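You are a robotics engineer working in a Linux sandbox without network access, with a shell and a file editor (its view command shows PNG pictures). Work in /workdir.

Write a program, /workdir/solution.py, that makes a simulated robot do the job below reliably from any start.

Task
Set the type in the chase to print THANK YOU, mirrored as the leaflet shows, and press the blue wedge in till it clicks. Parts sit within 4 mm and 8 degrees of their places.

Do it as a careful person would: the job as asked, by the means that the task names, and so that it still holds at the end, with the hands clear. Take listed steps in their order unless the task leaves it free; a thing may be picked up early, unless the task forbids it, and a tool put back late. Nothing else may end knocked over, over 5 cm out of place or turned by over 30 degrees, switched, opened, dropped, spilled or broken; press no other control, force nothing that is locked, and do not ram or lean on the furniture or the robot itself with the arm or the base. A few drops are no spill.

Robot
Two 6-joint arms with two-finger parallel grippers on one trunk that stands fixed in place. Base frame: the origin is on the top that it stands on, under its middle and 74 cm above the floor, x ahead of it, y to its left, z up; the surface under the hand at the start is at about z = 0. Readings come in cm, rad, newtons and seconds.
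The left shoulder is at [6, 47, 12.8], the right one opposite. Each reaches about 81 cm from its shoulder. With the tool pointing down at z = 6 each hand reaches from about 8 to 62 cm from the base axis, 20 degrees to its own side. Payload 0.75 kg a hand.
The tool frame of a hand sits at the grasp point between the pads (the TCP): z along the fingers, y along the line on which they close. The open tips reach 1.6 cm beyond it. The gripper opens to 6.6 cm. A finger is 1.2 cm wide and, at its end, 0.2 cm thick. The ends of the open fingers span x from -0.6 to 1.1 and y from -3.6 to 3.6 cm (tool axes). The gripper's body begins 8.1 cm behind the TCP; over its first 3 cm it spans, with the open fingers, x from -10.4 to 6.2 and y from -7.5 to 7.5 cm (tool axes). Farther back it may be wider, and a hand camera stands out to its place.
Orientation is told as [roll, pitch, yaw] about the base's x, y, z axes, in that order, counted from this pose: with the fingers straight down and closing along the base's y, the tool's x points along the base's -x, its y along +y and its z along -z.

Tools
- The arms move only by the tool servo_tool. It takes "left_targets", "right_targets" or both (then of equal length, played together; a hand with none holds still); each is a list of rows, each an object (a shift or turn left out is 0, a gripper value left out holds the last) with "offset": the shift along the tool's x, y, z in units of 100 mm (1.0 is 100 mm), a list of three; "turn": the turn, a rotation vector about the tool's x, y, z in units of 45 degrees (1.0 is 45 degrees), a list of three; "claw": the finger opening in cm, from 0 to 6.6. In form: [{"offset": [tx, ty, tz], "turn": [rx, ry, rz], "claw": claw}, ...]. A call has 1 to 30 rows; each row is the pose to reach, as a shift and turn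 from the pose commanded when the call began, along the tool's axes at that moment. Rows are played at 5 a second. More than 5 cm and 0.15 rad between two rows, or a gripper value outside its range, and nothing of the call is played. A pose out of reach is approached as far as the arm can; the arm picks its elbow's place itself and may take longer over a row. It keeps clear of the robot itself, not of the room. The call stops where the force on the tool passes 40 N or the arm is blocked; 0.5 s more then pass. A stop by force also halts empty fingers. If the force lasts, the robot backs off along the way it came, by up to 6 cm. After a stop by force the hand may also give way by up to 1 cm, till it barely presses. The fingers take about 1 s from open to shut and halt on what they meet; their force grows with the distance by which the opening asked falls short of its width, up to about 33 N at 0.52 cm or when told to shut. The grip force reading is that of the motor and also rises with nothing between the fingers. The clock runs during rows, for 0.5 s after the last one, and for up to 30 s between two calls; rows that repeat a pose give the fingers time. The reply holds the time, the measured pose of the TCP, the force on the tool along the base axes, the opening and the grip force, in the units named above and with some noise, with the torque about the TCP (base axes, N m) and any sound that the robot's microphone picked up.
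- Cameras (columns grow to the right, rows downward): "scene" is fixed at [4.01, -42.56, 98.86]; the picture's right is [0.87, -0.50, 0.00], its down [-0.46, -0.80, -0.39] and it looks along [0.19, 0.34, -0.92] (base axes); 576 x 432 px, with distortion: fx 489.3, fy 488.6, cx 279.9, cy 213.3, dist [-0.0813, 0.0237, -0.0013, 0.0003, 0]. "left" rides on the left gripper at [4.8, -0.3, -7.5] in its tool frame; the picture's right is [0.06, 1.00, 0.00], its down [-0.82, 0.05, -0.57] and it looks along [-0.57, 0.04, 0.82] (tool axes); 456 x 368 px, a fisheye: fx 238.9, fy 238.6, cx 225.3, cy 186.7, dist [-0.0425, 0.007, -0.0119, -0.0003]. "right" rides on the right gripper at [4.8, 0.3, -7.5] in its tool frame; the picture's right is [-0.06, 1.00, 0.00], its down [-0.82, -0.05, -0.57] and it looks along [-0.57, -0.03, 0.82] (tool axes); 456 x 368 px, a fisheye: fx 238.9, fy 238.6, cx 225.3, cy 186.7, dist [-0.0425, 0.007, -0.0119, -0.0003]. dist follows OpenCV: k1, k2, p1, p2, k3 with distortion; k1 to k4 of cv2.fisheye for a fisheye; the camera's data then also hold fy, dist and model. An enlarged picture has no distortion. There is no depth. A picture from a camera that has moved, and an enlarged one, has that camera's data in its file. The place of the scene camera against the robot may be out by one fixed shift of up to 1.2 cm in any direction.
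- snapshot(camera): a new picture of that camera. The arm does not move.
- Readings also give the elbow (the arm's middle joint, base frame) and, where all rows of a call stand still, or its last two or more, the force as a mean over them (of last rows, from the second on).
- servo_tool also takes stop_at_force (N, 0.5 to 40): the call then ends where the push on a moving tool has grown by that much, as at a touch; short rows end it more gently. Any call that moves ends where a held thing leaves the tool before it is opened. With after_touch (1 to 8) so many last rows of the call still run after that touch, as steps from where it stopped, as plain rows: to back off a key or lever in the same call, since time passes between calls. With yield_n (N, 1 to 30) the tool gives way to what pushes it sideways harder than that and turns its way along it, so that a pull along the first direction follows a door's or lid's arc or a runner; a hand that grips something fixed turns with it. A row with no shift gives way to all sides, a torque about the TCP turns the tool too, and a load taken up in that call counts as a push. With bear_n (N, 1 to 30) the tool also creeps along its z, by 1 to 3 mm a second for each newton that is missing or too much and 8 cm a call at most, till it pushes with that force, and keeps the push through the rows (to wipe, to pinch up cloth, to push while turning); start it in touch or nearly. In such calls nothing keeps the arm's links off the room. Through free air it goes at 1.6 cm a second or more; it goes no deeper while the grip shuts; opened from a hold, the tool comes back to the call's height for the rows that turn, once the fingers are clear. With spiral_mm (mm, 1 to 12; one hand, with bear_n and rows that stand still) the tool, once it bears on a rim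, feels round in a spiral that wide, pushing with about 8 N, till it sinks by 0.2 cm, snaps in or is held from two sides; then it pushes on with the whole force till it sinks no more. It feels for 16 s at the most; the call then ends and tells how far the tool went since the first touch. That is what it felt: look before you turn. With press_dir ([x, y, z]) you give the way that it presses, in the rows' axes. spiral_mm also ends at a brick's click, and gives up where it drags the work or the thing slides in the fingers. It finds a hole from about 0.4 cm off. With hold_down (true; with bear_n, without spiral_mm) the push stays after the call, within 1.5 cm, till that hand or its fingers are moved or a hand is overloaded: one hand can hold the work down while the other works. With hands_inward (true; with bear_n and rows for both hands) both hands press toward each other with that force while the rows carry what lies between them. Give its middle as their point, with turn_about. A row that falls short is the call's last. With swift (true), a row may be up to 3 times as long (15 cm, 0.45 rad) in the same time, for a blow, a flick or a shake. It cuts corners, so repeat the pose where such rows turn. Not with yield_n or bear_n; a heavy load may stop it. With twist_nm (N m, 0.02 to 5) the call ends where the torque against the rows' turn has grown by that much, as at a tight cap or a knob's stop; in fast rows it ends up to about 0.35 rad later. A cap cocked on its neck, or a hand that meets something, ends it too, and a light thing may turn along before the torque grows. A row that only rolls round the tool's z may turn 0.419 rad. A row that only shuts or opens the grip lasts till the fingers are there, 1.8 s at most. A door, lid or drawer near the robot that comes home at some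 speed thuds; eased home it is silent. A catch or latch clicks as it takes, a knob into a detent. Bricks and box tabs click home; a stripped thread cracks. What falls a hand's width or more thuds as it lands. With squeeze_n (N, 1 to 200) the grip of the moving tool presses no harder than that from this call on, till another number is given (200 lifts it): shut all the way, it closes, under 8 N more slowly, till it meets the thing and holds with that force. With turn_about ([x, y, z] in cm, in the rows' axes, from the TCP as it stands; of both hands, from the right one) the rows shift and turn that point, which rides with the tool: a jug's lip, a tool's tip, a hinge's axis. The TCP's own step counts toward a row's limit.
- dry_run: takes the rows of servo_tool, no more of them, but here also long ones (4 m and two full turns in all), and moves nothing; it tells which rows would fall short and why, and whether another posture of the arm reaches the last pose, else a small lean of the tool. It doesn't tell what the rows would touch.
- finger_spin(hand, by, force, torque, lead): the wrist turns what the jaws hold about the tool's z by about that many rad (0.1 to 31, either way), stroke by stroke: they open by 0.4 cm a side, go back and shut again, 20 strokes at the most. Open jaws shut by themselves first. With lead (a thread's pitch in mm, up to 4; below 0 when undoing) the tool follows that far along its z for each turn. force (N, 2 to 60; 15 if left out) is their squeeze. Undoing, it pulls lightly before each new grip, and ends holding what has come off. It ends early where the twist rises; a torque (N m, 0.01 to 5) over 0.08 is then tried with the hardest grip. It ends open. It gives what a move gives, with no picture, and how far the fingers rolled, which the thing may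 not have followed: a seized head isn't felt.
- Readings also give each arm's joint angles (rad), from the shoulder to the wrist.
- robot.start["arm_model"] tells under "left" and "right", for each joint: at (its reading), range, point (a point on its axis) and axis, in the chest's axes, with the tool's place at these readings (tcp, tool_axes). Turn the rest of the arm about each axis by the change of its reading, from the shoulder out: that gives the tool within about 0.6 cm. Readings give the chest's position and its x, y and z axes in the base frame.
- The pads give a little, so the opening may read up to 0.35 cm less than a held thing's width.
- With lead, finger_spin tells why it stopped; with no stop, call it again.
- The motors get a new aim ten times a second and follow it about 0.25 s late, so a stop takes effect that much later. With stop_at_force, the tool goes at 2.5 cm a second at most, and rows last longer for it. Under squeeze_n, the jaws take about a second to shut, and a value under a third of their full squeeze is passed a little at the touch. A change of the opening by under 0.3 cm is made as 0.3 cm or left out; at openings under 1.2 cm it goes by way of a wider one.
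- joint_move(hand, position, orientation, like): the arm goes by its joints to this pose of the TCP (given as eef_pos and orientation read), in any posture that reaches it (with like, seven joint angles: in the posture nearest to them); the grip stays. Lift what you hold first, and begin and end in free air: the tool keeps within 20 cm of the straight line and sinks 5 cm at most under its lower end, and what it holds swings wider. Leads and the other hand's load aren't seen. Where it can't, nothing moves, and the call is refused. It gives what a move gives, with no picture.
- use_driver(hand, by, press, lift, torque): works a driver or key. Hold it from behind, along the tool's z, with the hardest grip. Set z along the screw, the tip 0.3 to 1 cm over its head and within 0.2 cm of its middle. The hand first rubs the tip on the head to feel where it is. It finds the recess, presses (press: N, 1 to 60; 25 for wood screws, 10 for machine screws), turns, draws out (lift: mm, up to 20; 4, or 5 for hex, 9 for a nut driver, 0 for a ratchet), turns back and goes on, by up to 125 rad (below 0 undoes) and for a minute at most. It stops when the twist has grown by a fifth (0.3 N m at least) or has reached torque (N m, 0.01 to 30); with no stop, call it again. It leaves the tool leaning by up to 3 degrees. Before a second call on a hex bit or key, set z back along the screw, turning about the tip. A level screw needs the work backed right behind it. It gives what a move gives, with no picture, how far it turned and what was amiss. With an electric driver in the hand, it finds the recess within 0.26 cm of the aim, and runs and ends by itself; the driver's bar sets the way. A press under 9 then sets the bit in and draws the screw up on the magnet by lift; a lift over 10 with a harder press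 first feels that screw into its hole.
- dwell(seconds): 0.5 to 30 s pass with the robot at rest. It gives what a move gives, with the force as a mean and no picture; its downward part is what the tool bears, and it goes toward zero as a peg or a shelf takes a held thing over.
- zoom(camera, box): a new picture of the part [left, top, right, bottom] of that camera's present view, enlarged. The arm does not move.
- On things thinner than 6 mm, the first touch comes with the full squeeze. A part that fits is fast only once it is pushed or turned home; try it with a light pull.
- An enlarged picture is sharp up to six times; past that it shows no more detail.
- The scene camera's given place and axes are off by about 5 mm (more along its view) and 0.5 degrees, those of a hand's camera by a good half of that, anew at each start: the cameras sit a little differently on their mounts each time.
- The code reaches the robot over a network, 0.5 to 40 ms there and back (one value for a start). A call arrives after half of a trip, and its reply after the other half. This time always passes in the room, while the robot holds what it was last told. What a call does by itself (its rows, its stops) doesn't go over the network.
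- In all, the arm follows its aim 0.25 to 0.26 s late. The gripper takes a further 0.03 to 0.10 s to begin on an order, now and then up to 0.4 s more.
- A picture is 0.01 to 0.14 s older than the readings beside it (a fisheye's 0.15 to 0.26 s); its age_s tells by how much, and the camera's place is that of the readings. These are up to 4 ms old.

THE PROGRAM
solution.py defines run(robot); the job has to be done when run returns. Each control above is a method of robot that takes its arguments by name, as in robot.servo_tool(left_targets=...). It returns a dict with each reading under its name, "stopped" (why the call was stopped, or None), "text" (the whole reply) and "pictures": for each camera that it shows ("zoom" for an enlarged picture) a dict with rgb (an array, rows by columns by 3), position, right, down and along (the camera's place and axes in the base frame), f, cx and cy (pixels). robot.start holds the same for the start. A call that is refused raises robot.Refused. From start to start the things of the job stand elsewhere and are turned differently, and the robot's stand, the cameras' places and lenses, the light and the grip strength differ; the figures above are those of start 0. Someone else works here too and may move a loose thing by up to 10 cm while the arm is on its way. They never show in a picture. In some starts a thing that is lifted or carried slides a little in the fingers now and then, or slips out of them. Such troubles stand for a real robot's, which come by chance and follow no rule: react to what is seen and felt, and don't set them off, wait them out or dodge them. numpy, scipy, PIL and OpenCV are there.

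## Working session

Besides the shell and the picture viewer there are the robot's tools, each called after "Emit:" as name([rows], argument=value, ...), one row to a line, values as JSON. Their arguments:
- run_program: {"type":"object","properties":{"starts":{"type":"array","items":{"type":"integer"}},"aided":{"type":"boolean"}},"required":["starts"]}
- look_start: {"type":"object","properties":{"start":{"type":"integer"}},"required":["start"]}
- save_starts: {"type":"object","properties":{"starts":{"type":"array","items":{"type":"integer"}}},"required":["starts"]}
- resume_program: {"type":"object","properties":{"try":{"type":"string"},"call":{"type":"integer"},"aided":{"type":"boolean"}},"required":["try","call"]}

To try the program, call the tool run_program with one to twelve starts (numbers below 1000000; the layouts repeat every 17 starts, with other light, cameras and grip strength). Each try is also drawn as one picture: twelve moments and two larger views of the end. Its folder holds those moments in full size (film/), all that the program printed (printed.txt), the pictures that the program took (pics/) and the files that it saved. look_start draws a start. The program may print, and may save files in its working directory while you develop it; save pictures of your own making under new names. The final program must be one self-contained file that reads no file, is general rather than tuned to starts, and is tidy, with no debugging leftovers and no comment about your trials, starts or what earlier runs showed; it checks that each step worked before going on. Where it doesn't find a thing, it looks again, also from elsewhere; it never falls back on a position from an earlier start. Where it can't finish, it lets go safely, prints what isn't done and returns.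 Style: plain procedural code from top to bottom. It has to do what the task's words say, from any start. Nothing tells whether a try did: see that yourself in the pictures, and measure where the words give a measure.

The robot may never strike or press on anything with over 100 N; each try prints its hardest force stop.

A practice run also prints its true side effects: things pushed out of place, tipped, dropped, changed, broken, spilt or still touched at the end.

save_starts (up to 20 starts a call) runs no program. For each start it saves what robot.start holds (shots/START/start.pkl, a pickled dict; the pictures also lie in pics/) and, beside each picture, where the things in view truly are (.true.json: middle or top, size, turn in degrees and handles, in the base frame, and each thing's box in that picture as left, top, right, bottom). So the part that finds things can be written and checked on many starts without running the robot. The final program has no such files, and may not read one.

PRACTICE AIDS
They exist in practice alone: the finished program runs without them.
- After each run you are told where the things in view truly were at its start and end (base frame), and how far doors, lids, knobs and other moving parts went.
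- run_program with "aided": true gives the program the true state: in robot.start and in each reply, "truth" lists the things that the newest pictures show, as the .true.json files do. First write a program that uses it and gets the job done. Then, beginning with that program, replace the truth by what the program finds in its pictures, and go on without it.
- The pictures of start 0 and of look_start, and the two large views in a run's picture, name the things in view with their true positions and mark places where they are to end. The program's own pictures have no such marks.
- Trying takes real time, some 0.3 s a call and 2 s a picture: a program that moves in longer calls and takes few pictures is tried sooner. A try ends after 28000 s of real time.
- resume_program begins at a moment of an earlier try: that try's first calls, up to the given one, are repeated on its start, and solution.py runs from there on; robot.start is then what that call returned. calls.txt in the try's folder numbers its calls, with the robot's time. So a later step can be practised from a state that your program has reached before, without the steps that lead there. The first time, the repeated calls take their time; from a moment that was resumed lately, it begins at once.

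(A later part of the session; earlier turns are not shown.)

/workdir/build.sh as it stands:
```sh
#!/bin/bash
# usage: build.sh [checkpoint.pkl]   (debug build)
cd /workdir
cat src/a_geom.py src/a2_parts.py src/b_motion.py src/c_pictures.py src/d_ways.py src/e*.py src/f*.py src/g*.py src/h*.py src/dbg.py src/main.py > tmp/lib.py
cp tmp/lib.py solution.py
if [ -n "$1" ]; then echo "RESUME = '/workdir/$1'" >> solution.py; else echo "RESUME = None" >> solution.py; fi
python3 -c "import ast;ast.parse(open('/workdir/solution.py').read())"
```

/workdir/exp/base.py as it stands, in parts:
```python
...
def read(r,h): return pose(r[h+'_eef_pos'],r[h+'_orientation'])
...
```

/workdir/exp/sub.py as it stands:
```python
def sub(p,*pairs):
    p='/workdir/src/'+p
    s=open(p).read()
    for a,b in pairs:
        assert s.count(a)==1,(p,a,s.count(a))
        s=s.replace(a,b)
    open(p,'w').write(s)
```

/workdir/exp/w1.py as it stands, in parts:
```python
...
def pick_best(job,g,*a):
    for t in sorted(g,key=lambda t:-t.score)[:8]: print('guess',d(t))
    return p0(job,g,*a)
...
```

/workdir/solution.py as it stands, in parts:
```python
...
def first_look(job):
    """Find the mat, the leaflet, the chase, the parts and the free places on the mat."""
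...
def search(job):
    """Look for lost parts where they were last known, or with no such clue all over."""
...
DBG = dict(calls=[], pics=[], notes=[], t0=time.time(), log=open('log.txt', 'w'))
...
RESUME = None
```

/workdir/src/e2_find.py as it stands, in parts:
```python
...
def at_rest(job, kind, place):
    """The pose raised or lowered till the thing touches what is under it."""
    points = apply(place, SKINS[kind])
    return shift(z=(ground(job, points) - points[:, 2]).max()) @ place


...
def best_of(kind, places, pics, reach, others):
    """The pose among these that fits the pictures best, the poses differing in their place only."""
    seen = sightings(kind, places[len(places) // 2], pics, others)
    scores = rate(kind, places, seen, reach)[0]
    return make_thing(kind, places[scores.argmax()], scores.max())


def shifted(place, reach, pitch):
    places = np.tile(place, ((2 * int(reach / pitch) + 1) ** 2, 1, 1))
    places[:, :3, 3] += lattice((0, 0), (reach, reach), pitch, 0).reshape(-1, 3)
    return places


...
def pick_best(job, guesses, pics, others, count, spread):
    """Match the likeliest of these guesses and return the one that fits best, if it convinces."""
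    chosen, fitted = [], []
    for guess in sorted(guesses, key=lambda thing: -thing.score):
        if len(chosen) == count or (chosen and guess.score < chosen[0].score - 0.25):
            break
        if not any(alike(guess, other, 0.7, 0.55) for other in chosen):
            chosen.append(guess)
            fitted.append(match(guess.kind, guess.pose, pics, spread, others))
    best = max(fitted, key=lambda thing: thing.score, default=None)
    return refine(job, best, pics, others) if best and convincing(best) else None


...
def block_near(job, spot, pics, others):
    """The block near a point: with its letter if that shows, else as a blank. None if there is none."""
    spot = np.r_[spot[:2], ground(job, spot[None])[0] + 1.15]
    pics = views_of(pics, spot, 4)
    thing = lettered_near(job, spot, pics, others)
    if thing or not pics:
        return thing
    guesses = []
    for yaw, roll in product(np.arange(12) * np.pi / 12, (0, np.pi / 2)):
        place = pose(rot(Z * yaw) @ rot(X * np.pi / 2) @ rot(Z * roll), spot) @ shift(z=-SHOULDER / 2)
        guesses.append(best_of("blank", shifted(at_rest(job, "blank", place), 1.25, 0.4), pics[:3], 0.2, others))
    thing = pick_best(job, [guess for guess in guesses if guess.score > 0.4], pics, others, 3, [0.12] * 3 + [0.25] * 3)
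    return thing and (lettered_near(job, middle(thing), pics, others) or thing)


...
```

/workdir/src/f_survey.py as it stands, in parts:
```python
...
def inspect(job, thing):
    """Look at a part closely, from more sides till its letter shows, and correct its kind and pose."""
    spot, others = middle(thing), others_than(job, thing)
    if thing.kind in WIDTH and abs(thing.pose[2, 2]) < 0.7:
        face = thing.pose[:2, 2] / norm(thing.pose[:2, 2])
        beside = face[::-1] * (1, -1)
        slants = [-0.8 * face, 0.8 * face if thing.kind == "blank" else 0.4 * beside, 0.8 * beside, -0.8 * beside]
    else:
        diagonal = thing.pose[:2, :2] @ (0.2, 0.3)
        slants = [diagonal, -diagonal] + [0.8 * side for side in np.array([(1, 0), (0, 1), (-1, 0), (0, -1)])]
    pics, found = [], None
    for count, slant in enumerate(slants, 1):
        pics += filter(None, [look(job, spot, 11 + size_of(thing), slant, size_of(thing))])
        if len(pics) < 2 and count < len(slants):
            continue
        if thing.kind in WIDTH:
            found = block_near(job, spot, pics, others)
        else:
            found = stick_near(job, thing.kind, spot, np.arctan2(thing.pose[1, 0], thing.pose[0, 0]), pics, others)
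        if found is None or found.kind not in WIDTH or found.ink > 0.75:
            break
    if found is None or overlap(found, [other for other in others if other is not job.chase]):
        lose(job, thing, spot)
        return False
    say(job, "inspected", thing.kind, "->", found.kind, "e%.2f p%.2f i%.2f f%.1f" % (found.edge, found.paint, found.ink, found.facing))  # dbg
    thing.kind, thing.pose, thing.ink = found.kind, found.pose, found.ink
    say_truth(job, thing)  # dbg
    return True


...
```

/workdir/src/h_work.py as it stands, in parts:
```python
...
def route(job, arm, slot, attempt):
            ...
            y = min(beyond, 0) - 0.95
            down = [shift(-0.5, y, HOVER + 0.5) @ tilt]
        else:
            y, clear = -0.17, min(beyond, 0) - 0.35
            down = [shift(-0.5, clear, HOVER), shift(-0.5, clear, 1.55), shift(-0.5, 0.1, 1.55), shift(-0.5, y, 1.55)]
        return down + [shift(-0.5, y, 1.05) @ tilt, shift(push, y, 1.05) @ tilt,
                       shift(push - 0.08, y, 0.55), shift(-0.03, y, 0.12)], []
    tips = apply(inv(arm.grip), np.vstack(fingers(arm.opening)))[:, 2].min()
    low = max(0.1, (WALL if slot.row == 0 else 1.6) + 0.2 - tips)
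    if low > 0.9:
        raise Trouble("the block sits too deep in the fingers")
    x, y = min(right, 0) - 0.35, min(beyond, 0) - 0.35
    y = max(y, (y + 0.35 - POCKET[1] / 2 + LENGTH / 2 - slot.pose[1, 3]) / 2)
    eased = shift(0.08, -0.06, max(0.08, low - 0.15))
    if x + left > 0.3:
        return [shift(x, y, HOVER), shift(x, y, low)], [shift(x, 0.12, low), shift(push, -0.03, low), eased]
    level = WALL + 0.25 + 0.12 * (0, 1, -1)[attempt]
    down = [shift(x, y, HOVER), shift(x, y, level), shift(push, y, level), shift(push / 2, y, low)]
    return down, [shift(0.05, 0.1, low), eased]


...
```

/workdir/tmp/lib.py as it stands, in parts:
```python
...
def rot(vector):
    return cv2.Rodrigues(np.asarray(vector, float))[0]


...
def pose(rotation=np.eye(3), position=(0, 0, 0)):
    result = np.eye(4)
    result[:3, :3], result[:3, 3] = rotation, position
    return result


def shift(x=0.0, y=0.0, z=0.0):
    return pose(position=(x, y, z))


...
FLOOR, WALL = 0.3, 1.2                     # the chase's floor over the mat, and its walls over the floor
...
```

```bash
cd /workdir && cat src/dbg.py src/main.py; cat exp/w1.py exp/sub.py exp/off.py exp/sum.sh exp/s1.py
```

```text
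import pickle, time
DBG = dict(calls=[], pics=[], notes=[], t0=time.time(), log=open('log.txt', 'w'))
def dbg_reply(job, reply):
    job.clock = reply['clock']
    DBG['calls'].append({k: v for k, v in reply.items() if k not in ('pictures', 'text', 'truth')})
    if 'truth' in reply: job.truth = reply['truth']
    extra = [l for l in reply['text'].split('\n') if not l.startswith(('clock', 'left_', 'right_', 'chest', 'left joints', 'right joints', 'stops so'))]
    if extra: say(job, '  reply:', extra)
def say(job, *a):
    print('[%.0f|c%d|p%d]' % (getattr(job, 'clock', 0), len(DBG['calls']), len(DBG['pics'])), *[np.round(x, 2) if isinstance(x, (np.ndarray, float, np.floating)) else x for x in a], file=DBG['log'], flush=True)
def dbg_pic(job, arm, pic, raw):
    pic.index = len(DBG['pics'])
    name = 'dbg%03d.jpg' % (pic.index + 1)
    cv2.imwrite(name, np.ascontiguousarray(raw['rgb'][..., ::-1]), [cv2.IMWRITE_JPEG_QUALITY, 97, cv2.IMWRITE_JPEG_SAMPLING_FACTOR, cv2.IMWRITE_JPEG_SAMPLING_FACTOR_444])
    DBG['pics'].append(dict(arm=arm.name if arm else None, opening=arm.opening if arm else None, pic=pic, lens=lens(arm) if arm else None,
        raw={k: v for k, v in raw.items() if k != 'rgb'}, file=name, clock=getattr(job, 'clock', 0), valid=cv2.imencode('.png', pic.valid)[1],
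        mount=arm.mount.copy() if arm else None, held=getattr(arm, 'held', None) and (arm.held.kind, arm.grip.copy()),
        things=[(t.kind, t.pose.copy(), t.seated) for t in getattr(job, 'things', [])]))
    if hasattr(job, 'setter'): dbg_slim(1)
def dbg_slim(keep=0):
    for p in DBG['pics'][:len(DBG['pics']) - keep]:
        if 'pic' in p: p['attrs'] = {k: v for k, v in vars(p.pop('pic')).items() if k not in ('shades', 'valid')}
def dbg_dump(job, end=True):
    dbg_slim()
    DBG['start'] = {k: v for k, v in job.robot.start.items() if k != 'pictures'}
    DBG['job'] = {k: v for k, v in vars(job).items() if k not in ('robot', 'pics', 'recent')}
    pickle.dump(dict(DBG, log=None), open('log.pkl', 'wb'))
    if end:
        import resource
        print('real %.0f cpu %.0f mem %.0f' % (time.time() - DBG['t0'], time.process_time(), resource.getrusage(0).ru_maxrss / 1e3))
np.set_printoptions(precision=2, suppress=True, linewidth=200)

class Counter:
    def __init__(self, robot, n=0): self.robot, self.n, self.start, self.Refused = robot, n, robot.start, robot.Refused
    def __getattr__(self, name):
        def call(**k):
            self.n += 1
            return getattr(self.robot, name)(**k)
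        return call
def checkpoint(job, name):
    state = {k: v for k, v in vars(job).items() if k != 'robot'}
    pickle.dump((job.robot.n, state), open('ck_%s.pkl' % name, 'wb'))
    dbg_dump(job, False)
    say(job, 'CHECKPOINT', name, 'call', job.robot.n)
def restore(robot, path):
    n, state = pickle.load(open(path, 'rb'))
    for i, s in enumerate(state['slots']): s.index = i
    state.setdefault('shaken', False); state.setdefault('locked', False)
    return SimpleNamespace(robot=Counter(robot, n), **state)
def true_things(job):
    out = []
    m = job.true_mat
    for t in job.truth:
        n = t['name'].split()
        k = n[1].upper() if n[0] == 'letter' else {'heart': 'heart', 'walnut': 'bar', 'blue': 'wedge', 'steel': 'chase'}.get(n[0])
        if k: out.append(SimpleNamespace(kind=k, c=np.array(t['centre']) + np.r_[job.mat.pose[:2, 3] - m, 0], yaw=t['yaw'], tilt=t['tilt'], z=t['foot_top_z']))
    return out
def say_truth(job, thing):
    if not hasattr(job, 'truth'): return
    for t in job.truth:
        if 'board' in t['name']: job.true_mat = np.array(t['centre'][:2])
        if 'chase' in t['name'] and not hasattr(job, 'true_mat'): job.true_mat = np.array(t['centre'][:2]) + (3.2, 0)
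    if not hasattr(job, 'true_mat'): job.true_mat = np.array([22.5, 2.0])
    c = apply(thing.pose, (0, {'chase': -0.65}.get(thing.kind, 0), {'bar': .8, 'wedge': 1.6, 'chase': .45}.get(thing.kind, 1.15)))
    ts = [t for t in true_things(job) if t.kind == thing.kind]
    t = min(ts, key=lambda t: norm(t.c - c)) if ts else None
    say(job, '    est', thing.kind, c, 'yaw %.1f lean %.1f' % (np.degrees(heading(thing.pose)), np.degrees(lean(thing.pose))), *(['| true', t.c, t.yaw, t.tilt, t.z, 'err', c - t.c] if t else []))
def dbg_crash(job, trouble):
    if not isinstance(trouble, Trouble):
        import traceback; traceback.print_exc(file=DBG['log']); print('CRASH', type(trouble))


# ---------------------------------------------------------------- the job

def start_job(robot):
    job = SimpleNamespace(
        robot=robot, arms=[make_arm(robot.start, name) for name in ("left", "right")], slots=make_slots(),
        mat=make_thing("mat", shift()), leaflet=make_thing("leaflet", shift()), things=[], clues=[],
        locked=False, daring=0.0, shaken=False, random=np.random.default_rng(0))
    job.fixtures = [make_thing("trunk", shift())] + [make_thing("stand", shift(*arm.points[0, :2])) for arm in job.arms]
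    job.robot = Counter(robot)  # dbg
    for arm in job.arms:
        anchor(job, arm)
    return job


def try_recover(job):
    for _ in range(3):
        try:
            return recover(job)
        except Exception as trouble:
            print("while recovering:", trouble)
            dbg_crash(job, trouble)  # dbg


def set_type(job):
    """Fill the slots in their order. The more steps and troubles a slot takes, the less room is asked for."""
    strain = [0] * len(job.slots)
    while not all(slot.thing for slot in job.slots):
        slot = next(slot for slot in job.slots if not slot.thing)
        checkpoint(job, "%d_%d" % (slot.index, strain[slot.index]))  # dbg
        job.daring = 0.05 * np.clip(strain[slot.index] - 3, 0, 8)
        strain[slot.index] += 1
        if strain[slot.index] > 28:
            raise Trouble("the %s cannot be set" % slot.kind)
        try:
            found = advance(job, slot)
        except Exception as trouble:
            print("setting the %s: %s" % (slot.kind, trouble))
            dbg_crash(job, trouble)  # dbg
            say(job, "TROUBLE", trouble)  # dbg
            strain[slot.index] += 1
            job.shaken = True
            try_recover(job)
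            continue
        if not found:
            raise Trouble("the %s is not to be found" % slot.kind)


def run(robot):
    job = restore(robot, RESUME) if RESUME else start_job(robot)  # dbg
    #final job = start_job(robot)
    try:
        if not RESUME:  # dbg
            first_look(job)
            say(job, "found", [(t.kind, np.round(middle(t)[:2]).tolist(), int(np.degrees(lean(t.pose)))) for t in job.things])  # dbg
        set_type(job)
    except Exception as trouble:
        print("stopping:", trouble)
        dbg_crash(job, trouble)  # dbg
        try_recover(job)
    for arm in job.arms:
        try:
            park(job, arm)
        except Exception as trouble:
            print(trouble)
    missing = [slot.kind for slot in job.slots if not slot.thing]
    print("not set: " + ", ".join(missing) if missing else "THANK YOU is set and the wedge has clicked in")
    dbg_dump(job)  # dbg
exec(open('/workdir/exp/off.py').read())
L,job,pics=load('022_start15',[132,133]); pics=[p for p in pics if p]
job.things=[make_thing(k,q) for k,q,s in pics[1].info['things']]
for t,(k,q,s) in zip(job.things,pics[1].info['things']): t.seated=s
w=[t for t in job.things if t.kind=='wedge'][0]; others=others_than(job,w)
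print([p.pose[:3,3]-middle(w) for p in pics])
d=lambda t:(np.round(apply(t.pose,1.6*Z),2),round(np.degrees(lean(t.pose))),round(t.score,2),round(getattr(t,'edge',0),2),round(getattr(t,'paint',0),2))
print('prior',d(judge('wedge',w.pose,pics,others)), d(match('wedge',w.pose,pics,[.06]*3+[.25]*3,others)))
m0=match
def match(*a):
    r=m0(*a); print('  ',d(make_thing(a[0],a[1])),'->',d(r)); return r
p0=pick_best
def pick_best(job,g,*a):
    for t in sorted(g,key=lambda t:-t.score)[:8]: print('guess',d(t))
    return p0(job,g,*a)
print(d(stick_near(job,'wedge',middle(w),np.arctan2(w.pose[1,0],w.pose[0,0]),pics,others)))
def sub(p,*pairs):
    p='/workdir/src/'+p
    s=open(p).read()
    for a,b in pairs:
        assert s.count(a)==1,(p,a,s.count(a))
        s=s.replace(a,b)
    open(p,'w').write(s)
import sys, pickle, os, time
os.chdir('/workdir/tmp')
src=open('/workdir/tmp/lib.py').read().replace("open('log.txt', 'w')","sys.stdout")
exec(compile(src,'/workdir/tmp/lib.py','exec'))
os.chdir('/workdir')
sys.path.insert(0,'/workdir/exp')
from mont import mont
def load(run,only=None):
    import glob
    d='/workdir/runs/%s/'%run
    L=pickle.load(open(d+'log.pkl','rb'))
    pics=[]
    for i,p in enumerate(L['pics']):
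        if only is not None and i+1 not in only: pics.append(None); continue
        rgb=cv2.imdecode(p['png'],1) if 'png' in p else cv2.imread(d+p['file'])[...,::-1].copy()
        pic=make_picture(dict(p['raw'],rgb=rgb),np.eye(4))
        vars(pic).update(p['attrs']); pic.valid=cv2.imdecode(p['valid'],0); pic.shades-=p.get('shift',p.get('cast',np.float32([pic.cast[0],0,pic.cast[1]]))); pic.rgb=rgb; pic.info=p
        pics.append(pic)
    job=SimpleNamespace(**L['job'])
    return L,job,pics
def bgr(pic): return np.ascontiguousarray(pic.rgb[...,::-1])
def draw(pic,things,im=None,scale=1):
    im=bgr(pic).copy() if im is None else im
    if scale!=1: im=cv2.resize(im,None,fx=scale,fy=scale,interpolation=cv2.INTER_CUBIC)
    P=lambda t,x:(project(pic,apply(t.pose,x))+.5)*scale-.5
    for t in things:
        if t.kind not in LOOKS: continue
        for v in sightings(t.kind,t.pose,[pic],[]):
            for p in P(t,v.edges[(np.einsum('pjk,pk->pj',v.edges[:,2:],apply(inv(t.pose),pic.pose[:3,3])-v.edges[:,0]).max(1)>0),0]): cv2.circle(im,tuple((p*16).astype(int)),12,(0,255,255),-1,cv2.LINE_AA,4)
            if t.kind in KINDS and v.facing:
                for c in cv2.findContours(glyph(t.kind).astype('u1'),cv2.RETR_LIST,cv2.CHAIN_APPROX_SIMPLE)[0]:
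                    x=np.c_[(c[:,0]-100)/50,np.full(len(c),FACE)]
                    cv2.polylines(im,[(P(t,x)*16).astype('i4')],True,(255,255,0),1,cv2.LINE_AA,4)
    return im
def crop(pic,things,centre,r=2.8,size=240):
    c=project(pic,centre); h=max(np.abs(project(pic,centre+r*d)-c).max() for d in pic.pose[:3,:2].T); s=size/2/h
    M=np.array([[s,0,size/2-s*c[0]],[0,s,size/2-s*c[1]]])
    q=SimpleNamespace(**vars(pic)); q.f=pic.f*s; q.centre=s*pic.centre+M[:,2]; q.valid=cv2.warpAffine(pic.valid,M,(size,size))
    return draw(q,things,cv2.warpAffine(bgr(pic),M,(size,size),flags=cv2.INTER_CUBIC))
def label(im,s): cv2.putText(im,s,(2,12),0,0.42,(255,255,255),1,cv2.LINE_AA); return im
def kind_of(name):
    n=name.split()
    return n[1].upper() if n[0]=='letter' else {'heart':'heart','walnut':'bar','blue':'wedge','steel':'chase'}.get(n[0])
def truth_of(L,job):
    """true things in the job's world frame"""
    T={}
    for t in list(L['start'].get('truth',[]))+list(getattr(job,'truth',None) or []): T[(t['name'],tuple(t['centre']))]=t
    T=list(T.values()); m=[t for t in T if 'board' in t['name']][0]
    off=np.r_[job.mat.pose[:2,3]-m['centre'][:2],0]
    out=[SimpleNamespace(kind=kind_of(t['name']),c=np.array(t['centre'])+off,yaw=t['yaw'],tilt=t['tilt']) for t in T if kind_of(t['name'])]
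    for k,d,y in (('V',(-9.5,13.5),-86),('L',(-3.3,-13.5),-176),('E',(-9.5,-25.9),1)):
        if not any(t.kind==k for t in out): out.append(SimpleNamespace(kind=k,c=np.r_[job.mat.pose[:2,3]+d,2],yaw=y,tilt=0))
    return out
SURV=['010_start0','010_start4']+['011_start%d'%i for i in (18,20,22,24,25,26,29,30,31,33)]
def load_survey(run):
    L,job,pics=load(run)
    pics=[p for p in pics[1:]]
    if run[:3] in ('010','011'):
        for p in pics: p.shades[...,::2]+=np.float32([0.11,0.015])
    return L,job,pics
#!/bin/bash
for d in "$@"; do echo "== $d $(tail -1 $d/log.txt | cut -d'|' -f1)"; grep -h "TROUBLE\|LOST\|reply\|Error\|no view\|searched" $d/log.txt | grep -v "heard: snap" | cut -c1-170; grep -o "^\[[^]]*\]\|[A-Za-z]*([^)]*) UNSEATED" $d/log.txt | grep -B1 UNSEATED; done
import re,sys,glob
import numpy as np
np.set_printoptions(precision=2,suppress=True,linewidth=200)
num=lambda s:np.array(re.findall(r'-?\d+\.?\d*(?:e-?\d+)?',s),float)
for d in sys.argv[1:]:
    z=[];out=[];low=None
    for l in open(d+'/log.txt'):
        if 'in hand' in l: z.append(('*' if 'SLID' in l else '')+'%.2f'%num(l[l.rfind('['):])[5])
        if 'led to' in l: low=num(l.split('now')[1])[2]
        if re.search(r'\]     T\(',l):
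            m=re.findall(r'(\w+)\((\S+) (\S+) (\S+) e',l)[-1]
            out.append('%s(h%.1f %s %s %s)'%(m[0][:2],low,m[1],m[2],m[3]))
    print(d,' '.join(z)); print('    ',' '.join(out[6:]))
```

```bash
cd /workdir && export OMP_NUM_THREADS=1 OPENBLAS_NUM_THREADS=1 && python3 - <<'E'
exec(open('exp/sub.py').read())
sub('e2_find.py',
('''    guesses = []
    rolls = (0,) if kind == "bar" else (0, 1.1, 1.57, -1.1, -1.57)
    for roll, (turned, pitch) in product(rolls, ((0, 0), (-0.07, 0), (0.07, 0), (0, -0.13), (0, 0.13))):
        place = pose(rot(Z * (yaw + turned)) @ rot(Y * pitch) @ rot(X * roll), spot) @ shift(z=-0.8)
        guesses.append(best_of(kind, shifted(at_rest(job, kind, place), 1.25, 0.3), pics, 0.2, others))
    return pick_best(job, guesses, pics, others, 3, [0.06] * 3 + [0.25] * 3)
''','''    fitted = []
    for roll in (0,) if kind == "bar" else (0, 1.1, 1.7, -1.1, -1.7):
        guesses = []
        for turned, pitch in ((0, 0), (-0.07, 0), (0.07, 0), (0, -0.13), (0, 0.13)):
            place = pose(rot(Z * (yaw + turned)) @ rot(Y * pitch) @ rot(X * roll), spot) @ shift(z=-0.8)
            guesses.append(best_of(kind, shifted(at_rest(job, kind, place), 1.25, 0.3), pics, 0.2, others))
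        fitted.append(pick_best(job, guesses, pics, others, 3 if kind == "bar" else 1, [0.06] * 3 + [0.25] * 3))
    return max(filter(None, fitted), key=lambda thing: thing.score, default=None)
'''))
sub('f_survey.py',
('''        diagonal = thing.pose[:2, :2] @ (0.2, 0.3)
''','''        diagonal = 0.2 * thing.pose[:2, 0] + 0.3 * np.cross(Z, thing.pose[:3, 0])[:2]
'''))
sub('h_work.py',
('''(WALL if slot.row == 0 else 1.6) + 0.2 - tips)
    if low > 0.9:''','''(WALL + 0.2 if slot.row == 0 else 1.92) - tips)
    if low > 1:'''),
('max(0.08, low - 0.15)','max(0.08, low - 0.15 - 0.06 * slot.row)'))
E
./build.sh && time python3 exp/w1.py; cat exp/f3.py
```

```text
[array([ 0.03, -3.56, 18.39]), array([-0.02,  3.67, 18.39])]
prior (array([ 36.65, -24.85,   1.6 ]), 90, np.float64(0.19), np.float64(0.25), np.float64(0.87)) (array([ 36.43, -24.85,   1.51]), 99, np.float64(0.99), np.float64(0.63), np.float64(0.96))
guess (array([ 37.35, -24.85,   2.4 ]), 0, np.float64(0.76), 0, 0)
guess (array([ 37.35, -24.74,   3.15]), 7, np.float64(0.7), 0, 0)
guess (array([ 37.35, -25.25,   3.15]), 7, np.float64(0.7), 0, 0)
guess (array([ 37.35, -24.85,   2.4 ]), 0, np.float64(0.52), 0, 0)
guess (array([ 37.35, -24.85,   2.4 ]), 0, np.float64(0.52), 0, 0)
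   (array([ 37.35, -24.85,   2.4 ]), 0, 0.0, 0, 0) -> (array([ 37.22, -24.87,   2.85]), 3, np.float64(0.55), np.float64(0.49), np.float64(0.88))
   (array([ 37.22, -24.87,   2.85]), 3, 0.0, 0, 0) -> (array([ 37.22, -24.85,   2.87]), 3, np.float64(0.54), np.float64(0.49), np.float64(0.87))
   (array([ 37.19, -24.86,   2.4 ]), 0, 0.0, 0, 0) -> (array([ 37.24, -24.98,   2.4 ]), 0, np.float64(0.47), np.float64(0.45), np.float64(0.94))
guess (array([ 38.06, -24.85,   1.97]), 63, np.float64(0.56), 0, 0)
guess (array([ 38.06, -24.8 ,   2.73]), 63, np.float64(0.49), 0, 0)
guess (array([ 38.06, -24.89,   2.73]), 63, np.float64(0.48), 0, 0)
guess (array([ 38.36, -24.9 ,   1.97]), 63, np.float64(0.42), 0, 0)
guess (array([ 38.36, -24.8 ,   1.97]), 63, np.float64(0.4), 0, 0)
   (array([ 38.06, -24.85,   1.97]), 63, 0.0, 0, 0) -> (array([ 37.95, -24.87,   2.17]), 58, np.float64(0.26), np.float64(0.33), np.float64(0.63))
guess (array([ 38.14, -24.85,   1.54]), 97, np.float64(0.65), 0, 0)
guess (array([ 38.14, -24.86,   2.3 ]), 97, np.float64(0.63), 0, 0)
guess (array([ 38.14, -24.83,   2.3 ]), 97, np.float64(0.61), 0, 0)
guess (array([ 38.44, -24.9 ,   1.54]), 97, np.float64(0.5), 0, 0)
guess (array([ 38.44, -24.79,   1.54]), 97, np.float64(0.5), 0, 0)
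   (array([ 38.14, -24.85,   1.54]), 97, 0.0, 0, 0) -> (array([ 38.25, -24.87,   1.85]), 98, np.float64(0.63), np.float64(0.5), np.float64(0.71))
   (array([ 38.25, -24.87,   1.85]), 98, 0.0, 0, 0) -> (array([ 38.23, -24.87,   1.83]), 99, np.float64(0.63), np.float64(0.5), np.float64(0.71))
   (array([ 38.26, -24.87,   1.6 ]), 90, 0.0, 0, 0) -> (array([ 38.33, -24.88,   1.61]), 90, np.float64(0.44), np.float64(0.46), np.float64(0.7))
guess (array([ 36.63, -24.85,   1.97]), 63, np.float64(0.79), 0, 0)
guess (array([ 36.34, -24.9 ,   1.97]), 63, np.float64(0.75), 0, 0)
guess (array([ 36.34, -24.8 ,   1.97]), 63, np.float64(0.74), 0, 0)
guess (array([ 36.63, -24.8 ,   2.73]), 63, np.float64(0.7), 0, 0)
guess (array([ 36.63, -24.89,   2.73]), 63, np.float64(0.69), 0, 0)
   (array([ 36.63, -24.85,   1.97]), 63, 0.0, 0, 0) -> (array([ 36.68, -24.87,   2.33]), 60, np.float64(0.49), np.float64(0.41), np.float64(0.82))
guess (array([ 36.55, -24.85,   1.54]), 97, np.float64(1.07), 0, 0)
guess (array([ 36.55, -24.86,   2.3 ]), 97, np.float64(0.99), 0, 0)
guess (array([ 36.55, -24.83,   2.3 ]), 97, np.float64(0.96), 0, 0)
guess (array([ 36.56, -24.79,   1.54]), 97, np.float64(0.78), 0, 0)
guess (array([ 36.26, -24.9 ,   1.54]), 97, np.float64(0.76), 0, 0)
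   (array([ 36.55, -24.85,   1.54]), 97, 0.0, 0, 0) -> (array([ 36.43, -24.85,   1.51]), 99, np.float64(0.99), np.float64(0.62), np.float64(0.96))
   (array([ 36.43, -24.85,   1.51]), 99, 0.0, 0, 0) -> (array([ 36.43, -24.85,   1.51]), 100, np.float64(0.99), np.float64(0.62), np.float64(0.96))
   (array([ 36.42, -24.85,   1.6 ]), 90, 0.0, 0, 0) -> (array([ 36.33, -24.83,   1.6 ]), 90, np.float64(0.63), np.float64(0.54), np.float64(0.97))
(array([ 36.43, -24.85,   1.51]), 100, np.float64(0.99), np.float64(0.62), np.float64(0.96))
exec(open('/workdir/exp/off.py').read())
runs=SURV[int(sys.argv[1])::2] if len(sys.argv)==2 else sys.argv[2:]
for run in runs:
    L,job,pics=load_survey(run)
    T=truth_of(L,job)
    t0=time.time()
    find_leaflet(job,pics)
    job.things=[find_chase(job,pics)]
    t1=time.time()
    find_parts(job,pics,job.mat.pose[:2,3],(26,44))
    out=[];used=[]
    for t in T:
        m=min(job.things,key=lambda m:norm(middle(m)[:2]-t.c[:2])); d=norm(middle(m)[:2]-t.c[:2])
        if d>1.5: out.append('MISS %s%d'%(t.kind,t.tilt)); continue
        used.append(m)
        tilt=np.degrees(lean(m.pose))
        if m.kind!=t.kind or (d>0.3 and t.kind not in ('chase','wedge')) or abs(tilt-t.tilt)>7 or m.edge<0.56 or (m.kind in KINDS and m.ink<0.7) or m.paint<0.65: out.append('%s%d->%s%d d%.1f e%.2f p%.2f i%.2f f%.1f'%(t.kind,t.tilt,m.kind,tilt,d,m.edge,m.paint,m.ink,m.facing))
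    for m in job.things:
        if all(m is not u for u in used): out.append('FALSE %s %s e%.2f p%.2f i%.2f'%(m.kind,np.round(middle(m)[:2]-job.mat.pose[:2,3]),m.edge,m.paint,m.ink))
    lf=[t for t in L['start']['truth'] if 'leaflet' in t['name']]
    print(run,'%.0f+%.0fs'%(t1-t0,time.time()-t1),'leaflet %.1f %.1f'%(job.leaflet.pose[0,3]-job.mat.pose[0,3],np.degrees(heading(job.leaflet.pose))),lf and lf[0]['yaw'],'|',' | '.join(out),flush=True)
    pickle.dump((job.things,job.leaflet),open('tmp/found_%s.pkl'%run,'wb'))
real	0m1.786s
user	0m1.725s
sys	0m0.044s
```

```bash
cd /workdir && export OMP_NUM_THREADS=1 OPENBLAS_NUM_THREADS=1 && nproc && (python3 exp/f3.py 0 > tmp/f0.txt 2>&1 & python3 exp/f3.py 1 > tmp/f1.txt 2>&1; wait; cat tmp/f0.txt tmp/f1.txt)
```

```text
1
010_start0 1+39s leaflet 18.4 -92.9 -93.0 | heart90->blank89 d0.2 e0.61 p0.99 i0.00 f0.0
011_start18 1+39s leaflet 18.1 -92.3 [] | A90->blank89 d0.1 e0.55 p0.96 i0.00 f0.0
011_start22 1+41s leaflet 18.7 -88.9 -89.0 | H90->blank90 d0.2 e0.65 p0.99 i0.00 f0.0 | N90->blank90 d0.1 e0.61 p0.98 i0.00 f0.0 | chase0->chase0 d0.7 e0.69 p0.64 i0.00 f0.0
011_start25 1+39s leaflet 17.6 -85.4 [] | U90->blank90 d0.1 e0.67 p0.93 i0.00 f0.0
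011_start29 1+36s leaflet 18.8 -88.3 [] | T90->blank90 d0.1 e0.64 p0.92 i0.00 f0.0 | heart90->blank90 d0.2 e0.66 p0.98 i0.00 f0.0
011_start31 1+35s leaflet 16.9 -89.4 [] | H90->blank90 d0.2 e0.57 p0.98 i0.00 f0.0 | U0->U7 d0.2 e0.63 p0.91 i0.94 f3.7 | wedge90->wedge90 d0.7 e0.55 p0.91 i0.00 f0.0
010_start4 1+44s leaflet 18.1 -91.1 [] | heart90->blank90 d0.2 e0.63 p0.98 i0.00 f0.0
011_start20 1+39s leaflet 17.6 -92.9 [] | H90->blank89 d0.1 e0.67 p0.97 i0.00 f0.0
011_start24 1+39s leaflet 17.9 -94.6 [] | T18->T17 d0.0 e0.55 p0.99 i0.91 f1.9 | N90->blank89 d0.1 e0.64 p0.93 i0.00 f0.0
011_start26 1+35s leaflet 18.5 -90.6 [] | bar90->bar0 d0.1 e0.64 p0.97 i0.00 f0.0
011_start30 1+46s leaflet 18.0 -90.0 -90.0 | heart90->blank89 d0.2 e0.60 p1.00 i0.00 f0.0 | heart90->blank90 d0.2 e0.64 p0.95 i0.00 f0.0
011_start33 1+31s leaflet 18.2 -93.4 [] | N90->blank90 d0.1 e0.61 p0.97 i0.00 f0.0
```

```bash
cd /workdir && for d in runs/022_start{14,34}; do grep -n "led to\|in hand\|review\|pick " $d/log.txt | sed -n '30,75p' | cut -c1-190; echo; done
```

```text
65:[482|c154|p65] pick K right tilt 0 w3.0 e0.77 p0.99 i0.88 [-0.05 -0.04  0.02]
71:[526|c170|p68] pick K left tilt 0 w3.0 e0.77 p0.99 i0.86 [-0.05 -0.02  0.03]
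73:[538|c175|p69]    in hand SLID 1.08/1.12 e0.68 p0.93 i0.87 [ 0.35  2.47  0.23  0.05  0.06 -0.23]
75:[546|c178|p69]    led to [ 0.1  -0.35  0.47] now [ 0.06 -0.28  0.57] [-0.15 -0.19 -0.1 ] F [ 1.  -1.8  3.9]
76:[548|c179|p69]    led to [0.05 0.1  0.47] now [ 0.01 -0.01  0.57] [-0.27  0.04  0.01] F [-8.1 12.3  1. ]
77:[550|c180|p69]    led to [ 0.08 -0.06  0.32] now [ 0.02 -0.12  0.35] [-0.15  0.04  0.13] F [ 1.5 -1.5  5.6]
78:[562|c185|p71] review chase e0.68 [-0.13 -0.02 -0.04 -0.  ]
83:[592|c192|p74] pick bar right tilt 0 w1.6 e0.74 p0.87 i0.00 [ 0.03 -0.03  0.01]
89:[636|c207|p77] pick bar left tilt 0 w1.6 e0.74 p0.87 i0.00 [0.02 0.04 0.  ]
91:[654|c213|p79]    in hand kept 0.69/0.70 e0.76 p0.97 i0.00 [ 0.04 -0.38  0.16  0.01  0.06 -0.08]
93:[664|c217|p79]    led to [-0.03 -1.17  0.12] now [-0.09 -1.19 -0.03] [-0.01 -0.08 -0.08] F [  3.7 -11.    9.3]
94:[676|c222|p81] review chase e0.68 [-0.08  0.    0.01  0.  ]
99:[693|c226|p84] pick heart left tilt 17 w3.0 e0.69 p0.98 i0.96 [ 0.04 -0.03  0.01]
101:[707|c232|p85]    in hand kept 1.21/1.21 e0.67 p0.97 i0.96 [-0.02  0.03  0.27 -0.04  0.06 -0.02]
103:[712|c234|p85]    led to [-0.35 -1.55  0.4 ] now [-0.3  -1.56  0.46] [ 0.12 -0.12 -0.17] F [ 1.8 -3.8  4.7]
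104:[715|c235|p85]    led to [-0.35  0.12  0.4 ] now [-0.39 -0.    0.46] [-0.14  0.04  0.1 ] F [-7.6 15.6 -0.9]
105:[716|c236|p85]    led to [ 0.2  -0.03  0.4 ] now [ 0.02 -0.04  0.41] [-0.02  0.33  0.16] F [-6.  20.6 -0.5]
106:[718|c237|p85]    led to [ 0.08 -0.06  0.25] now [ 0.03 -0.09  0.35] [-0.02  0.22 -0.07] F [  5.2 -12.3  -1.4]
107:[728|c242|p87] review chase e0.65 [-0.01  0.02  0.01  0.  ]
112:[742|c245|p90] pick Y left tilt 0 w3.0 e0.84 p0.99 i0.96 [-0.02  0.02  0.  ]
114:[755|c250|p91]    in hand kept 1.20/1.17 e0.70 p1.00 i0.90 [ 0.03  0.09  0.18 -0.09  0.04  0.  ]
116:[761|c252|p91]    led to [-0.39 -0.48  0.44] now [-0.36 -0.52  0.6 ] [ 0.04 -0.18  0.04] F [ 0.3 -1.1  4.5]
117:[763|c253|p91]    led to [-0.39  0.12  0.44] now [-0.48 -0.05  0.51] [-0.2   0.1   0.03] F [-6.7 14.1 -1.1]
118:[765|c254|p91]    led to [ 0.2  -0.03  0.44] now [ 0.08 -0.06  0.53] [-0.2  -0.02  0.15] F [-4.9 15.1 -0.5]
119:[766|c255|p91]    led to [ 0.08 -0.06  0.29] now [ 0.03 -0.07  0.28] [-0.08  0.04  0.15] F [ 3.  -7.2  7.5]
120:[779|c260|p93] review chase e0.69 [ 0.06 -0.03 -0.02  0.  ]
125:[793|c263|p96] pick O left tilt 4 w3.0 e0.76 p0.98 i0.93 [-0.02  0.01  0.02]
127:[810|c269|p97]    in hand kept 1.17/1.18 e0.68 p0.99 i0.89 [ 0.13 -0.7   0.1  -0.07  0.06  0.07]
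129:[816|c272|p97]    led to [-0.37 -0.45  0.31] now [-0.21 -0.43  0.45] [ 0.17 -0.54 -0.31] F [ 0.7 -1.5  4.7]
130:[818|c273|p97]    led to [-0.37  0.12  0.31] now [-0.26 -0.13  0.38] [-0.3  -0.43 -0.05] F [-7.2 12.3 -0.2]
131:[820|c274|p97]    led to [ 0.2  -0.03  0.31] now [ 0.06 -0.13  0.39] [-0.06  0.04  0.14] F [-5.8 16.4  0.1]
132:[821|c275|p97]    led to [ 0.08 -0.06  0.16] now [ 0.04 -0.14  0.14] [ 0.05 -0.19 -0.03] F [ 0.4 -0.4  6.5]
133:[832|c280|p99] review chase e0.70 [ 0.12 -0.01  0.02  0.  ]
138:[845|c283|p102] pick U left tilt 0 w3.0 e0.69 p0.99 i0.92 [ 0.05  0.02 -0.01]
140:[860|c289|p103]    in hand SLID 1.08/1.12 e0.67 p0.98 i0.85 [-0.47  2.12  0.25  0.02  0.07 -0.01]
142:[866|c291|p103]    led to [-0.37 -0.41  0.35] now [-0.42 -0.24  0.37] [-0.02  0.12  0.18] F [ 2.6 -2.4  3.9]
143:[868|c292|p103]    led to [-0.37  0.12  0.35] now [-0.25  0.03  0.34] [ 0.03 -0.11  0.07] F [-6.4 11.4  0.2]
144:[869|c293|p103]    led to [ 0.2  -0.03  0.35] now [ 0.1  -0.05  0.37] [-0.14  0.12  0.  ] F [-5.1 13.4 -0.2]
145:[871|c294|p103]    led to [ 0.08 -0.06  0.2 ] now [ 0.02 -0.17  0.13] [-0.02  0.18  0.01] F [ 0.5 -0.8  3.6]
146:[884|c299|p105] review chase e0.69 [-0.13  0.05 -0.1   0.  ]
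151:[900|c302|p108] pick heart left tilt 0 w3.0 e0.80 p0.99 i0.96 [0.03 0.04 0.01]
153:[916|c308|p109]    in hand kept 1.15/1.17 e0.70 p0.89 i0.88 [ 0.06  0.36  0.14 -0.17  0.08 -0.11]
155:[923|c310|p109]    led to [ 0.1  -0.42  0.47] now [-0.01 -0.2   0.55] [0.19 0.03 0.06] F [ 0.1 -0.5  5.8]
156:[924|c311|p109]    led to [0.05 0.1  0.47] now [-0.04 -0.15  0.56] [-0.27  0.19 -0.06] F [-6.9 11.5  0.5]
157:[926|c312|p109]    led to [ 0.08 -0.06  0.32] now [-0.01 -0.12  0.38] [-0.15  0.02  0.46] F [-2.   1.   6.5]
158:[938|c317|p111] review chase e0.70 [-0.09  0.    0.05  0.  ]

66:[512|c162|p66] review chase e0.72 [-0.13  0.07 -0.06  0.  ]
71:[524|c165|p69] pick K right tilt 20 w3.0 e0.74 p0.93 i0.86 [0.   0.12 0.03]
73:[535|c170|p70]    in hand kept 1.08/1.10 e0.64 p0.95 i0.87 [-0.    1.46  0.09  0.09  0.03 -0.13]
75:[542|c172|p70]    led to [ 0.1  -0.35  0.21] now [ 0.   -0.45  0.3 ] [ 0.18  0.24 -0.18] F [1.9 2.8 4.5]
76:[544|c173|p70]    led to [0.05 0.1  0.21] now [-0.02 -0.01  0.27] [-0.12 -0.01 -0.08] F [-10.7  -9.1   0.2]
77:[545|c174|p70]    led to [ 0.08 -0.06  0.08] now [-0.   -0.04  0.2 ] [-0.08  0.11  0.04] F [ 2.1  6.2 12.6]
78:[558|c179|p72] review chase e0.68 [ 0.01  0.05 -0.04  0.  ]
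83:[572|c182|p75] pick bar right tilt 0 w1.6 e0.80 p0.99 i0.00 [ 0.06  0.06 -0.  ]
85:[589|c188|p77]    in hand kept 0.61/0.61 e0.73 p0.81 i0.00 [ 0.06  0.52  0.11  0.03  0.02 -0.01]
87:[597|c191|p77]    led to [-0.03 -0.98  0.12] now [ 0.03 -1.07  0.13] [ 0.07 -0.07 -0.01] F [-0.1  1.2  5.5]
88:[609|c196|p79] review chase e0.73 [-0.25  0.05 -0.08  0.  ]
93:[623|c199|p82] pick heart right tilt 0 w3.0 e0.76 p0.99 i0.95 [0.01 0.03 0.02]
95:[640|c205|p83]    in hand kept 1.16/1.16 e0.71 p0.96 i0.85 [ 0.01  0.69  0.05  0.05  0.05 -0.04]
97:[646|c207|p83]    led to [-0.35 -1.37  0.49] now [-0.32 -1.3   0.65] [ 0.05 -0.15  0.04] F [0.5 1.9 4.7]
98:[648|c208|p83]    led to [-0.35  0.12  0.49] now [-0.32 -0.07  0.52] [ 0.03 -0.14  0.2 ] F [-9.1 -7.5 -0.2]
99:[650|c209|p83]    led to [ 0.2  -0.03  0.49] now [-0.05 -0.1   0.51] [0.16 0.16 0.38] F [ 5.5 10.7 -2.5]
100:[651|c210|p83]    led to [ 0.08 -0.06  0.34] now [-0.09 -0.09  0.46] [ 0.18  0.28 -0.07] F [-2.   0.7 10.5]
101:[663|c215|p85] review chase e0.70 [0.47 0.21 0.02 0.  ]
106:[681|c219|p88] pick Y right tilt 31 w3.0 e0.79 p0.96 i0.96 [0.15 0.04 0.05]
108:[694|c224|p89]    in hand kept 1.19/1.21 e0.71 p0.86 i0.92 [ 0.08  0.93  0.03  0.02  0.01 -0.14]
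110:[699|c226|p89]    led to [-0.41 -0.41  0.67] now [-0.33 -0.27  0.62] [-0.08  0.24  0.21] F [0. 3. 5.]
111:[701|c227|p89]    led to [-0.41  0.12  0.67] now [-0.36 -0.22  0.47] [-0.75 -0.29 -0.  ] F [-12.7  -9.8   0.8]
112:[703|c228|p89]    led to [ 0.2  -0.03  0.67] now [-0.1  -0.21  0.59] [-0.16  0.19  0.27] F [ 5.4 12.2 -3.8]
113:[704|c229|p89]    led to [ 0.08 -0.06  0.52] now [-0.1  -0.2   0.63] [-0.15  0.3  -0.01] F [ 4.1  8.6 -3.5]
114:[717|c234|p91] review chase e0.69 [ 0.84  0.36 -0.03  0.  ]
119:[735|c238|p94] pick O right tilt 17 w3.0 e0.88 p0.99 i0.93 [-0.03 -0.02  0.04]
125:[776|c253|p97] pick O right tilt 0 w3.0 e0.77 p0.99 i0.93 [ 0.05 -0.06  0.04]
127:[789|c258|p98]    in hand kept 1.16/1.15 e0.69 p0.97 i0.84 [ 0.13  0.2  -0.02 -0.01  0.03 -0.02]
129:[796|c261|p98]    led to [-0.58 -0.43  0.36] now [-0.65 -0.47  0.31] [ 0.06 -0.02  0.  ] F [1.7 1.5 4.9]
130:[798|c262|p98]    led to [-0.58  0.12  0.36] now [-0.72 -0.24  0.3 ] [-0.45 -0.44  0.12] F [-11.4  -9.    0. ]
131:[800|c263|p98]    led to [ 0.2  -0.03  0.36] now [ 0.02 -0.26  0.27] [-0.36  0.27  0.03] F [ 5.5 11.3 -3. ]
132:[801|c264|p98]    led to [ 0.08 -0.06  0.21] now [ 0.04 -0.25  0.17] [-0.47  0.28 -0.07] F [-8.5 -6.7  1.7]
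133:[813|c269|p100] review chase e0.68 [-0.1   0.46 -0.07  0.  ]
140:[916|c292|p111] pick U left tilt 0 w2.2 e0.72 p1.00 i0.96 [-0.01  0.01  0.03]
146:[952|c306|p114] pick U right tilt 0 w3.0 e0.80 p0.99 i0.88 [-0.03  0.08  0.01]
148:[965|c311|p115]    in hand SLID 1.11/1.20 e0.73 p0.99 i0.85 [-0.22  2.26  0.22  0.08  0.05 -0.02]
150:[970|c313|p115]    led to [-0.4  -0.45  0.56] now [-0.39 -0.46  0.57] [-0.16 -0.25  0.28] F [2.4 2.3 3.8]
151:[972|c314|p115]    led to [-0.4   0.12  0.56] now [-0.57 -0.2   0.48] [-0.34 -0.26  0.27] F [-12.3 -10.7  -0.2]
152:[974|c315|p115]    led to [ 0.2  -0.03  0.56] now [-0.07 -0.19  0.54] [-0.15  0.04  0.4 ] F [ 4.8 14.4 -2.3]
153:[975|c316|p115]    led to [ 0.08 -0.06  0.41] now [-0.08 -0.17  0.57] [0.07 0.34 0.13] F [ 5.6 11.9 -2.7]
154:[986|c321|p117] review chase e0.68 [-0.24  0.27  0.05 -0.  ]
159:[1008|c326|p120] pick heart right tilt 17 w3.0 e0.64 p0.98 i0.00 [-0.01 -0.01  0.  ]
166:[1046|c340|p123] pick heart right tilt 45 w3.0 e0.78 p0.99 i0.93 [0.07 0.1  0.01]
172:[1084|c355|p126] pick heart right tilt 5 w3.0 e0.73 p0.99 i0.93 [-0.14 -0.05  0.  ]
174:[1101|c361|p127]    in hand SLID 1.10/1.18 e0.71 p0.94 i0.87 [ 0.29 -4.72  0.24  0.13  0.05 -0.23]
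176:[1108|c363|p127]    led to [ 0.1  -0.37  0.75] now [ 0.04 -0.56  0.81] [0.06 0.27 0.06] F [1.1 2.7 4.2]
```

```bash
cd /workdir && cat > final.py <<'E'
import re, ast, glob, sys
names = ['a_geom','a2_parts','b_motion','c_pictures','d_ways','e1_match','e2_find','f_survey','g_plan','h_work','main']
out = []
for line in ''.join(open('/workdir/src/%s.py' % n).read() for n in names).split('\n'):
    if line.rstrip().endswith('# dbg'): continue
    line = line.replace('#final ', '')
    if line == '            first_look(job)': line = '        first_look(job)'
    out.append(line.rstrip())
text = '\n'.join(out)
text = re.sub(r'\n+\n(# -{20})', r'\n\n\n\1', text).strip('\n') + '\n'
tree = ast.parse(text)
assert not re.search(r'dbg|DBG|say\(|RESUME|truth|pickle|open\(', text), re.findall(r'.*(?:dbg|DBG|say\(|RESUME|truth|pickle|open\().*', text)
open(sys.argv[1] if len(sys.argv) > 1 else '/workdir/solution.py', 'w').write(text)
# lint
import builtins, symtable
top = symtable.symtable(text, 'f', 'exec')
glob_def = {s.get_name() for s in top.get_symbols() if s.is_assigned() or s.is_imported()}
def walk(t):
    for s in t.get_symbols():
        if s.is_global() and s.is_referenced() and s.get_name() not in glob_def and not hasattr(builtins, s.get_name()): print('undefined', t.get_name(), s.get_name())
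        if t.get_type() == 'function' and s.is_local() and s.get_name() not in ('_', '.0') and not s.is_referenced():
            def used(c): return any(x.get_name() == s.get_name() and x.is_free() for x in c.get_symbols()) or any(used(d) for d in c.get_children())
            if not any(used(c) for c in t.get_children()): print('unused local', t.get_name(), s.get_name())
        if t.get_type() == 'function' and s.is_local() and s.get_name() in glob_def: print('shadows', t.get_name(), s.get_name())
    for c in t.get_children(): walk(c)
walk(top)
for n in glob_def:
    if len(re.findall(r'\b%s\b' % n, text)) < 2 and n != 'run': print('unused', n)
for i, l in enumerate(text.split('\n'), 1):
    if len(l) > 120: print(i, len(l), l.strip())
print(len(text.split('\n')), 'lines')
E
python3 final.py tmp/final.py
```

```text
shadows shift x
shadows shift y
shadows corners solid
shadows make_thing kind
shadows skin solid
unused local skin pitch
unused local fingers opening
shadows fingers side
unused local misses errors
unused local lattice pitch
shadows fix_on_grid run
unused local fix_on_grid phase
unused local fix_on_grid groups
shadows fix_on_grid up
unused local obstacles ignored
shadows free_room solid
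shadows stops rise
unused local arc x
shadows arc x
unused local arc y
shadows arc y
unused local arc radius
shadows glyph kind
shadows glyph reach
shadows ink_at kind
shadows ink_at blur
shadows edges solid
shadows faces solid
shadows faces side
shadows looks_of kind
shadows looks_of solid
shadows looks_of side
unused local hidden halves
unused local hidden start
shadows hidden side
shadows inkiness kind
shadows sightings kind
shadows rate kind
unused local rate reach
shadows rate reach
shadows rate side
shadows match kind
shadows match reach
shadows judge kind
unused local whiteness valid
unused local blockiness scale
shadows at_rest kind
shadows levelled kind
shadows levelled up
unused local views_of ring
shadows attitudes side
shadows letters_near kind
shadows best_of kind
shadows best_of reach
shadows shifted reach
unused local lettered_near spot
shadows stick_near kind
shadows stick_spots kind
unused local lambda valid
shadows find_leaflet rise
unused local lambda valid
shadows find_parts kind
shadows mat_fit reach
shadows scene_picture width
shadows learn_arm side
shadows survey side
unused local lambda valid
unused local others_than thing
unused local loose kinds
shadows search side
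shadows inspect side
shadows locate kind
shadows make_grip width
shadows setting_grips kind
unused local setting_grips closing
unused local setting_grips width
shadows setting_grips width
shadows setting_grips side
shadows handling_grips width
shadows handling_grips side
shadows stage_of kind
shadows stage_of up
shadows rests up
shadows gets_on up
shadows puts up
shadows moves up
shadows put_down up
shadows move up
shadows genexpr up
shadows make_slots kind
shadows make_slots width
shadows leeway x
shadows leeway y
shadows route y
shadows route x
unused local check_grip job
shadows in_slot kind
unused local in_slot known
unused local strays inward
unused corners
98 125 SOLIDS["wedge"] = [box((0, 0, 0.9), (11.8, 1.6, 0.6)), box((0, 0, 0.3), (11.8, 1.0, 0.6)), box((0, 0, 2.2), (4.4, 1.0, 2.0))]
577 136 for (_, first), (_, last) in sorted(product(stops(arm.q, ends[0]), stops(goal, ends[1])), key=lambda pair: pair[0][0] + pair[1][0]):
708 121 for a, b in product(*[np.linspace(-0.7, 0.7, 3 + int(size)) for size in np.roll(half, -axis)[1:]])])
725 121 looks.edges = np.vstack([looks.edges, pocket, edges(box((0, 0, (WALL - FLOOR) / 2), (*RIM, WALL + FLOOR)), 0.6)])
805 128 return (np.einsum("nk,pjk->jnp", eyes, rows[:, 1:]) - np.einsum("pk,pjk->jp", rows[:, 0], rows[:, 1:])[:, None]) / (
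810 132 one, two = [shades_at(view.pic, places, view.edges[:, 0] + side * max(reach, view.pixel) * view.across) for side in (-1, 1)]
870 126 weight = np.clip(sight[..., 2] / norm(sight, axis=2) - 0.7, 0, 1) * cv2.erode(valid.astype("u1"), np.ones((3, 3)))
973 125 stencils = np.stack([ink_at(kind, PATCH.reshape(-1, 3), 0.12, (eye - hub) @ rotation) for kind in kinds], axis=1)
1105 122 _, foot, slope = max((sample(rise, np.c_[np.arange(len(across)), (foot + slope * across) / PITCH]).sum(), foot, slope)
1116 125 red = cv2.GaussianBlur(mosaic(pics, points, lambda shades, valid: likeness(shades, TINTS["chase"])), (0, 0), 0.8 / PITCH)
1209 123 arm.cast = np.median(np.vstack([tint(pic.shades)[is_green(pic.shades)] + pic.cast for pic in pics]), axis=0) - MAT_TINT
1288 132 pics = [look(job, np.r_[centre + 5 * side, 2], 22, -0.15 * side) for side in np.array([(1, 1), (1, -1), (-1, -1), (-1, 1)])]
1339 126 known = sorted(loose(job, kind), key=lambda thing: 20 * lean(thing.pose) + norm(middle(thing) - job.setter.points[1]))
1340 129 doubted = [thing for thing in blocks if certainty(thing) < 0.75 + searches and all(thing is not other for other in seen)]
1518 126 for _, _, take, up in sorted((option for option in options if option[0] == stage), key=lambda option: option[1])[:10]:
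1529 121 return arm.held is not None and abs(arm.opening - arm.hold.width + 0.1) < (0.9 if arm.held.kind == "blank" else 0.45)
1588 142 if not (holding(arm) and glide(job, arm, goal, step=0.6, hold=1, stop_at_force=GUARD)) or tool_pose(arm)[2, 3] > goal[2, 3] + 0.8:
1625 126 glide(job, arm, shift(z=0.3) @ at_rest(job, arm.held.kind, place) @ inv(arm.grip), step=0.5, stop_at_force=15)
1792 130 if slot.thing and any(slot.index >= other.index and (slot.row == other.row or slot.kind == "wedge") for other in doubted):
1881 lines
```

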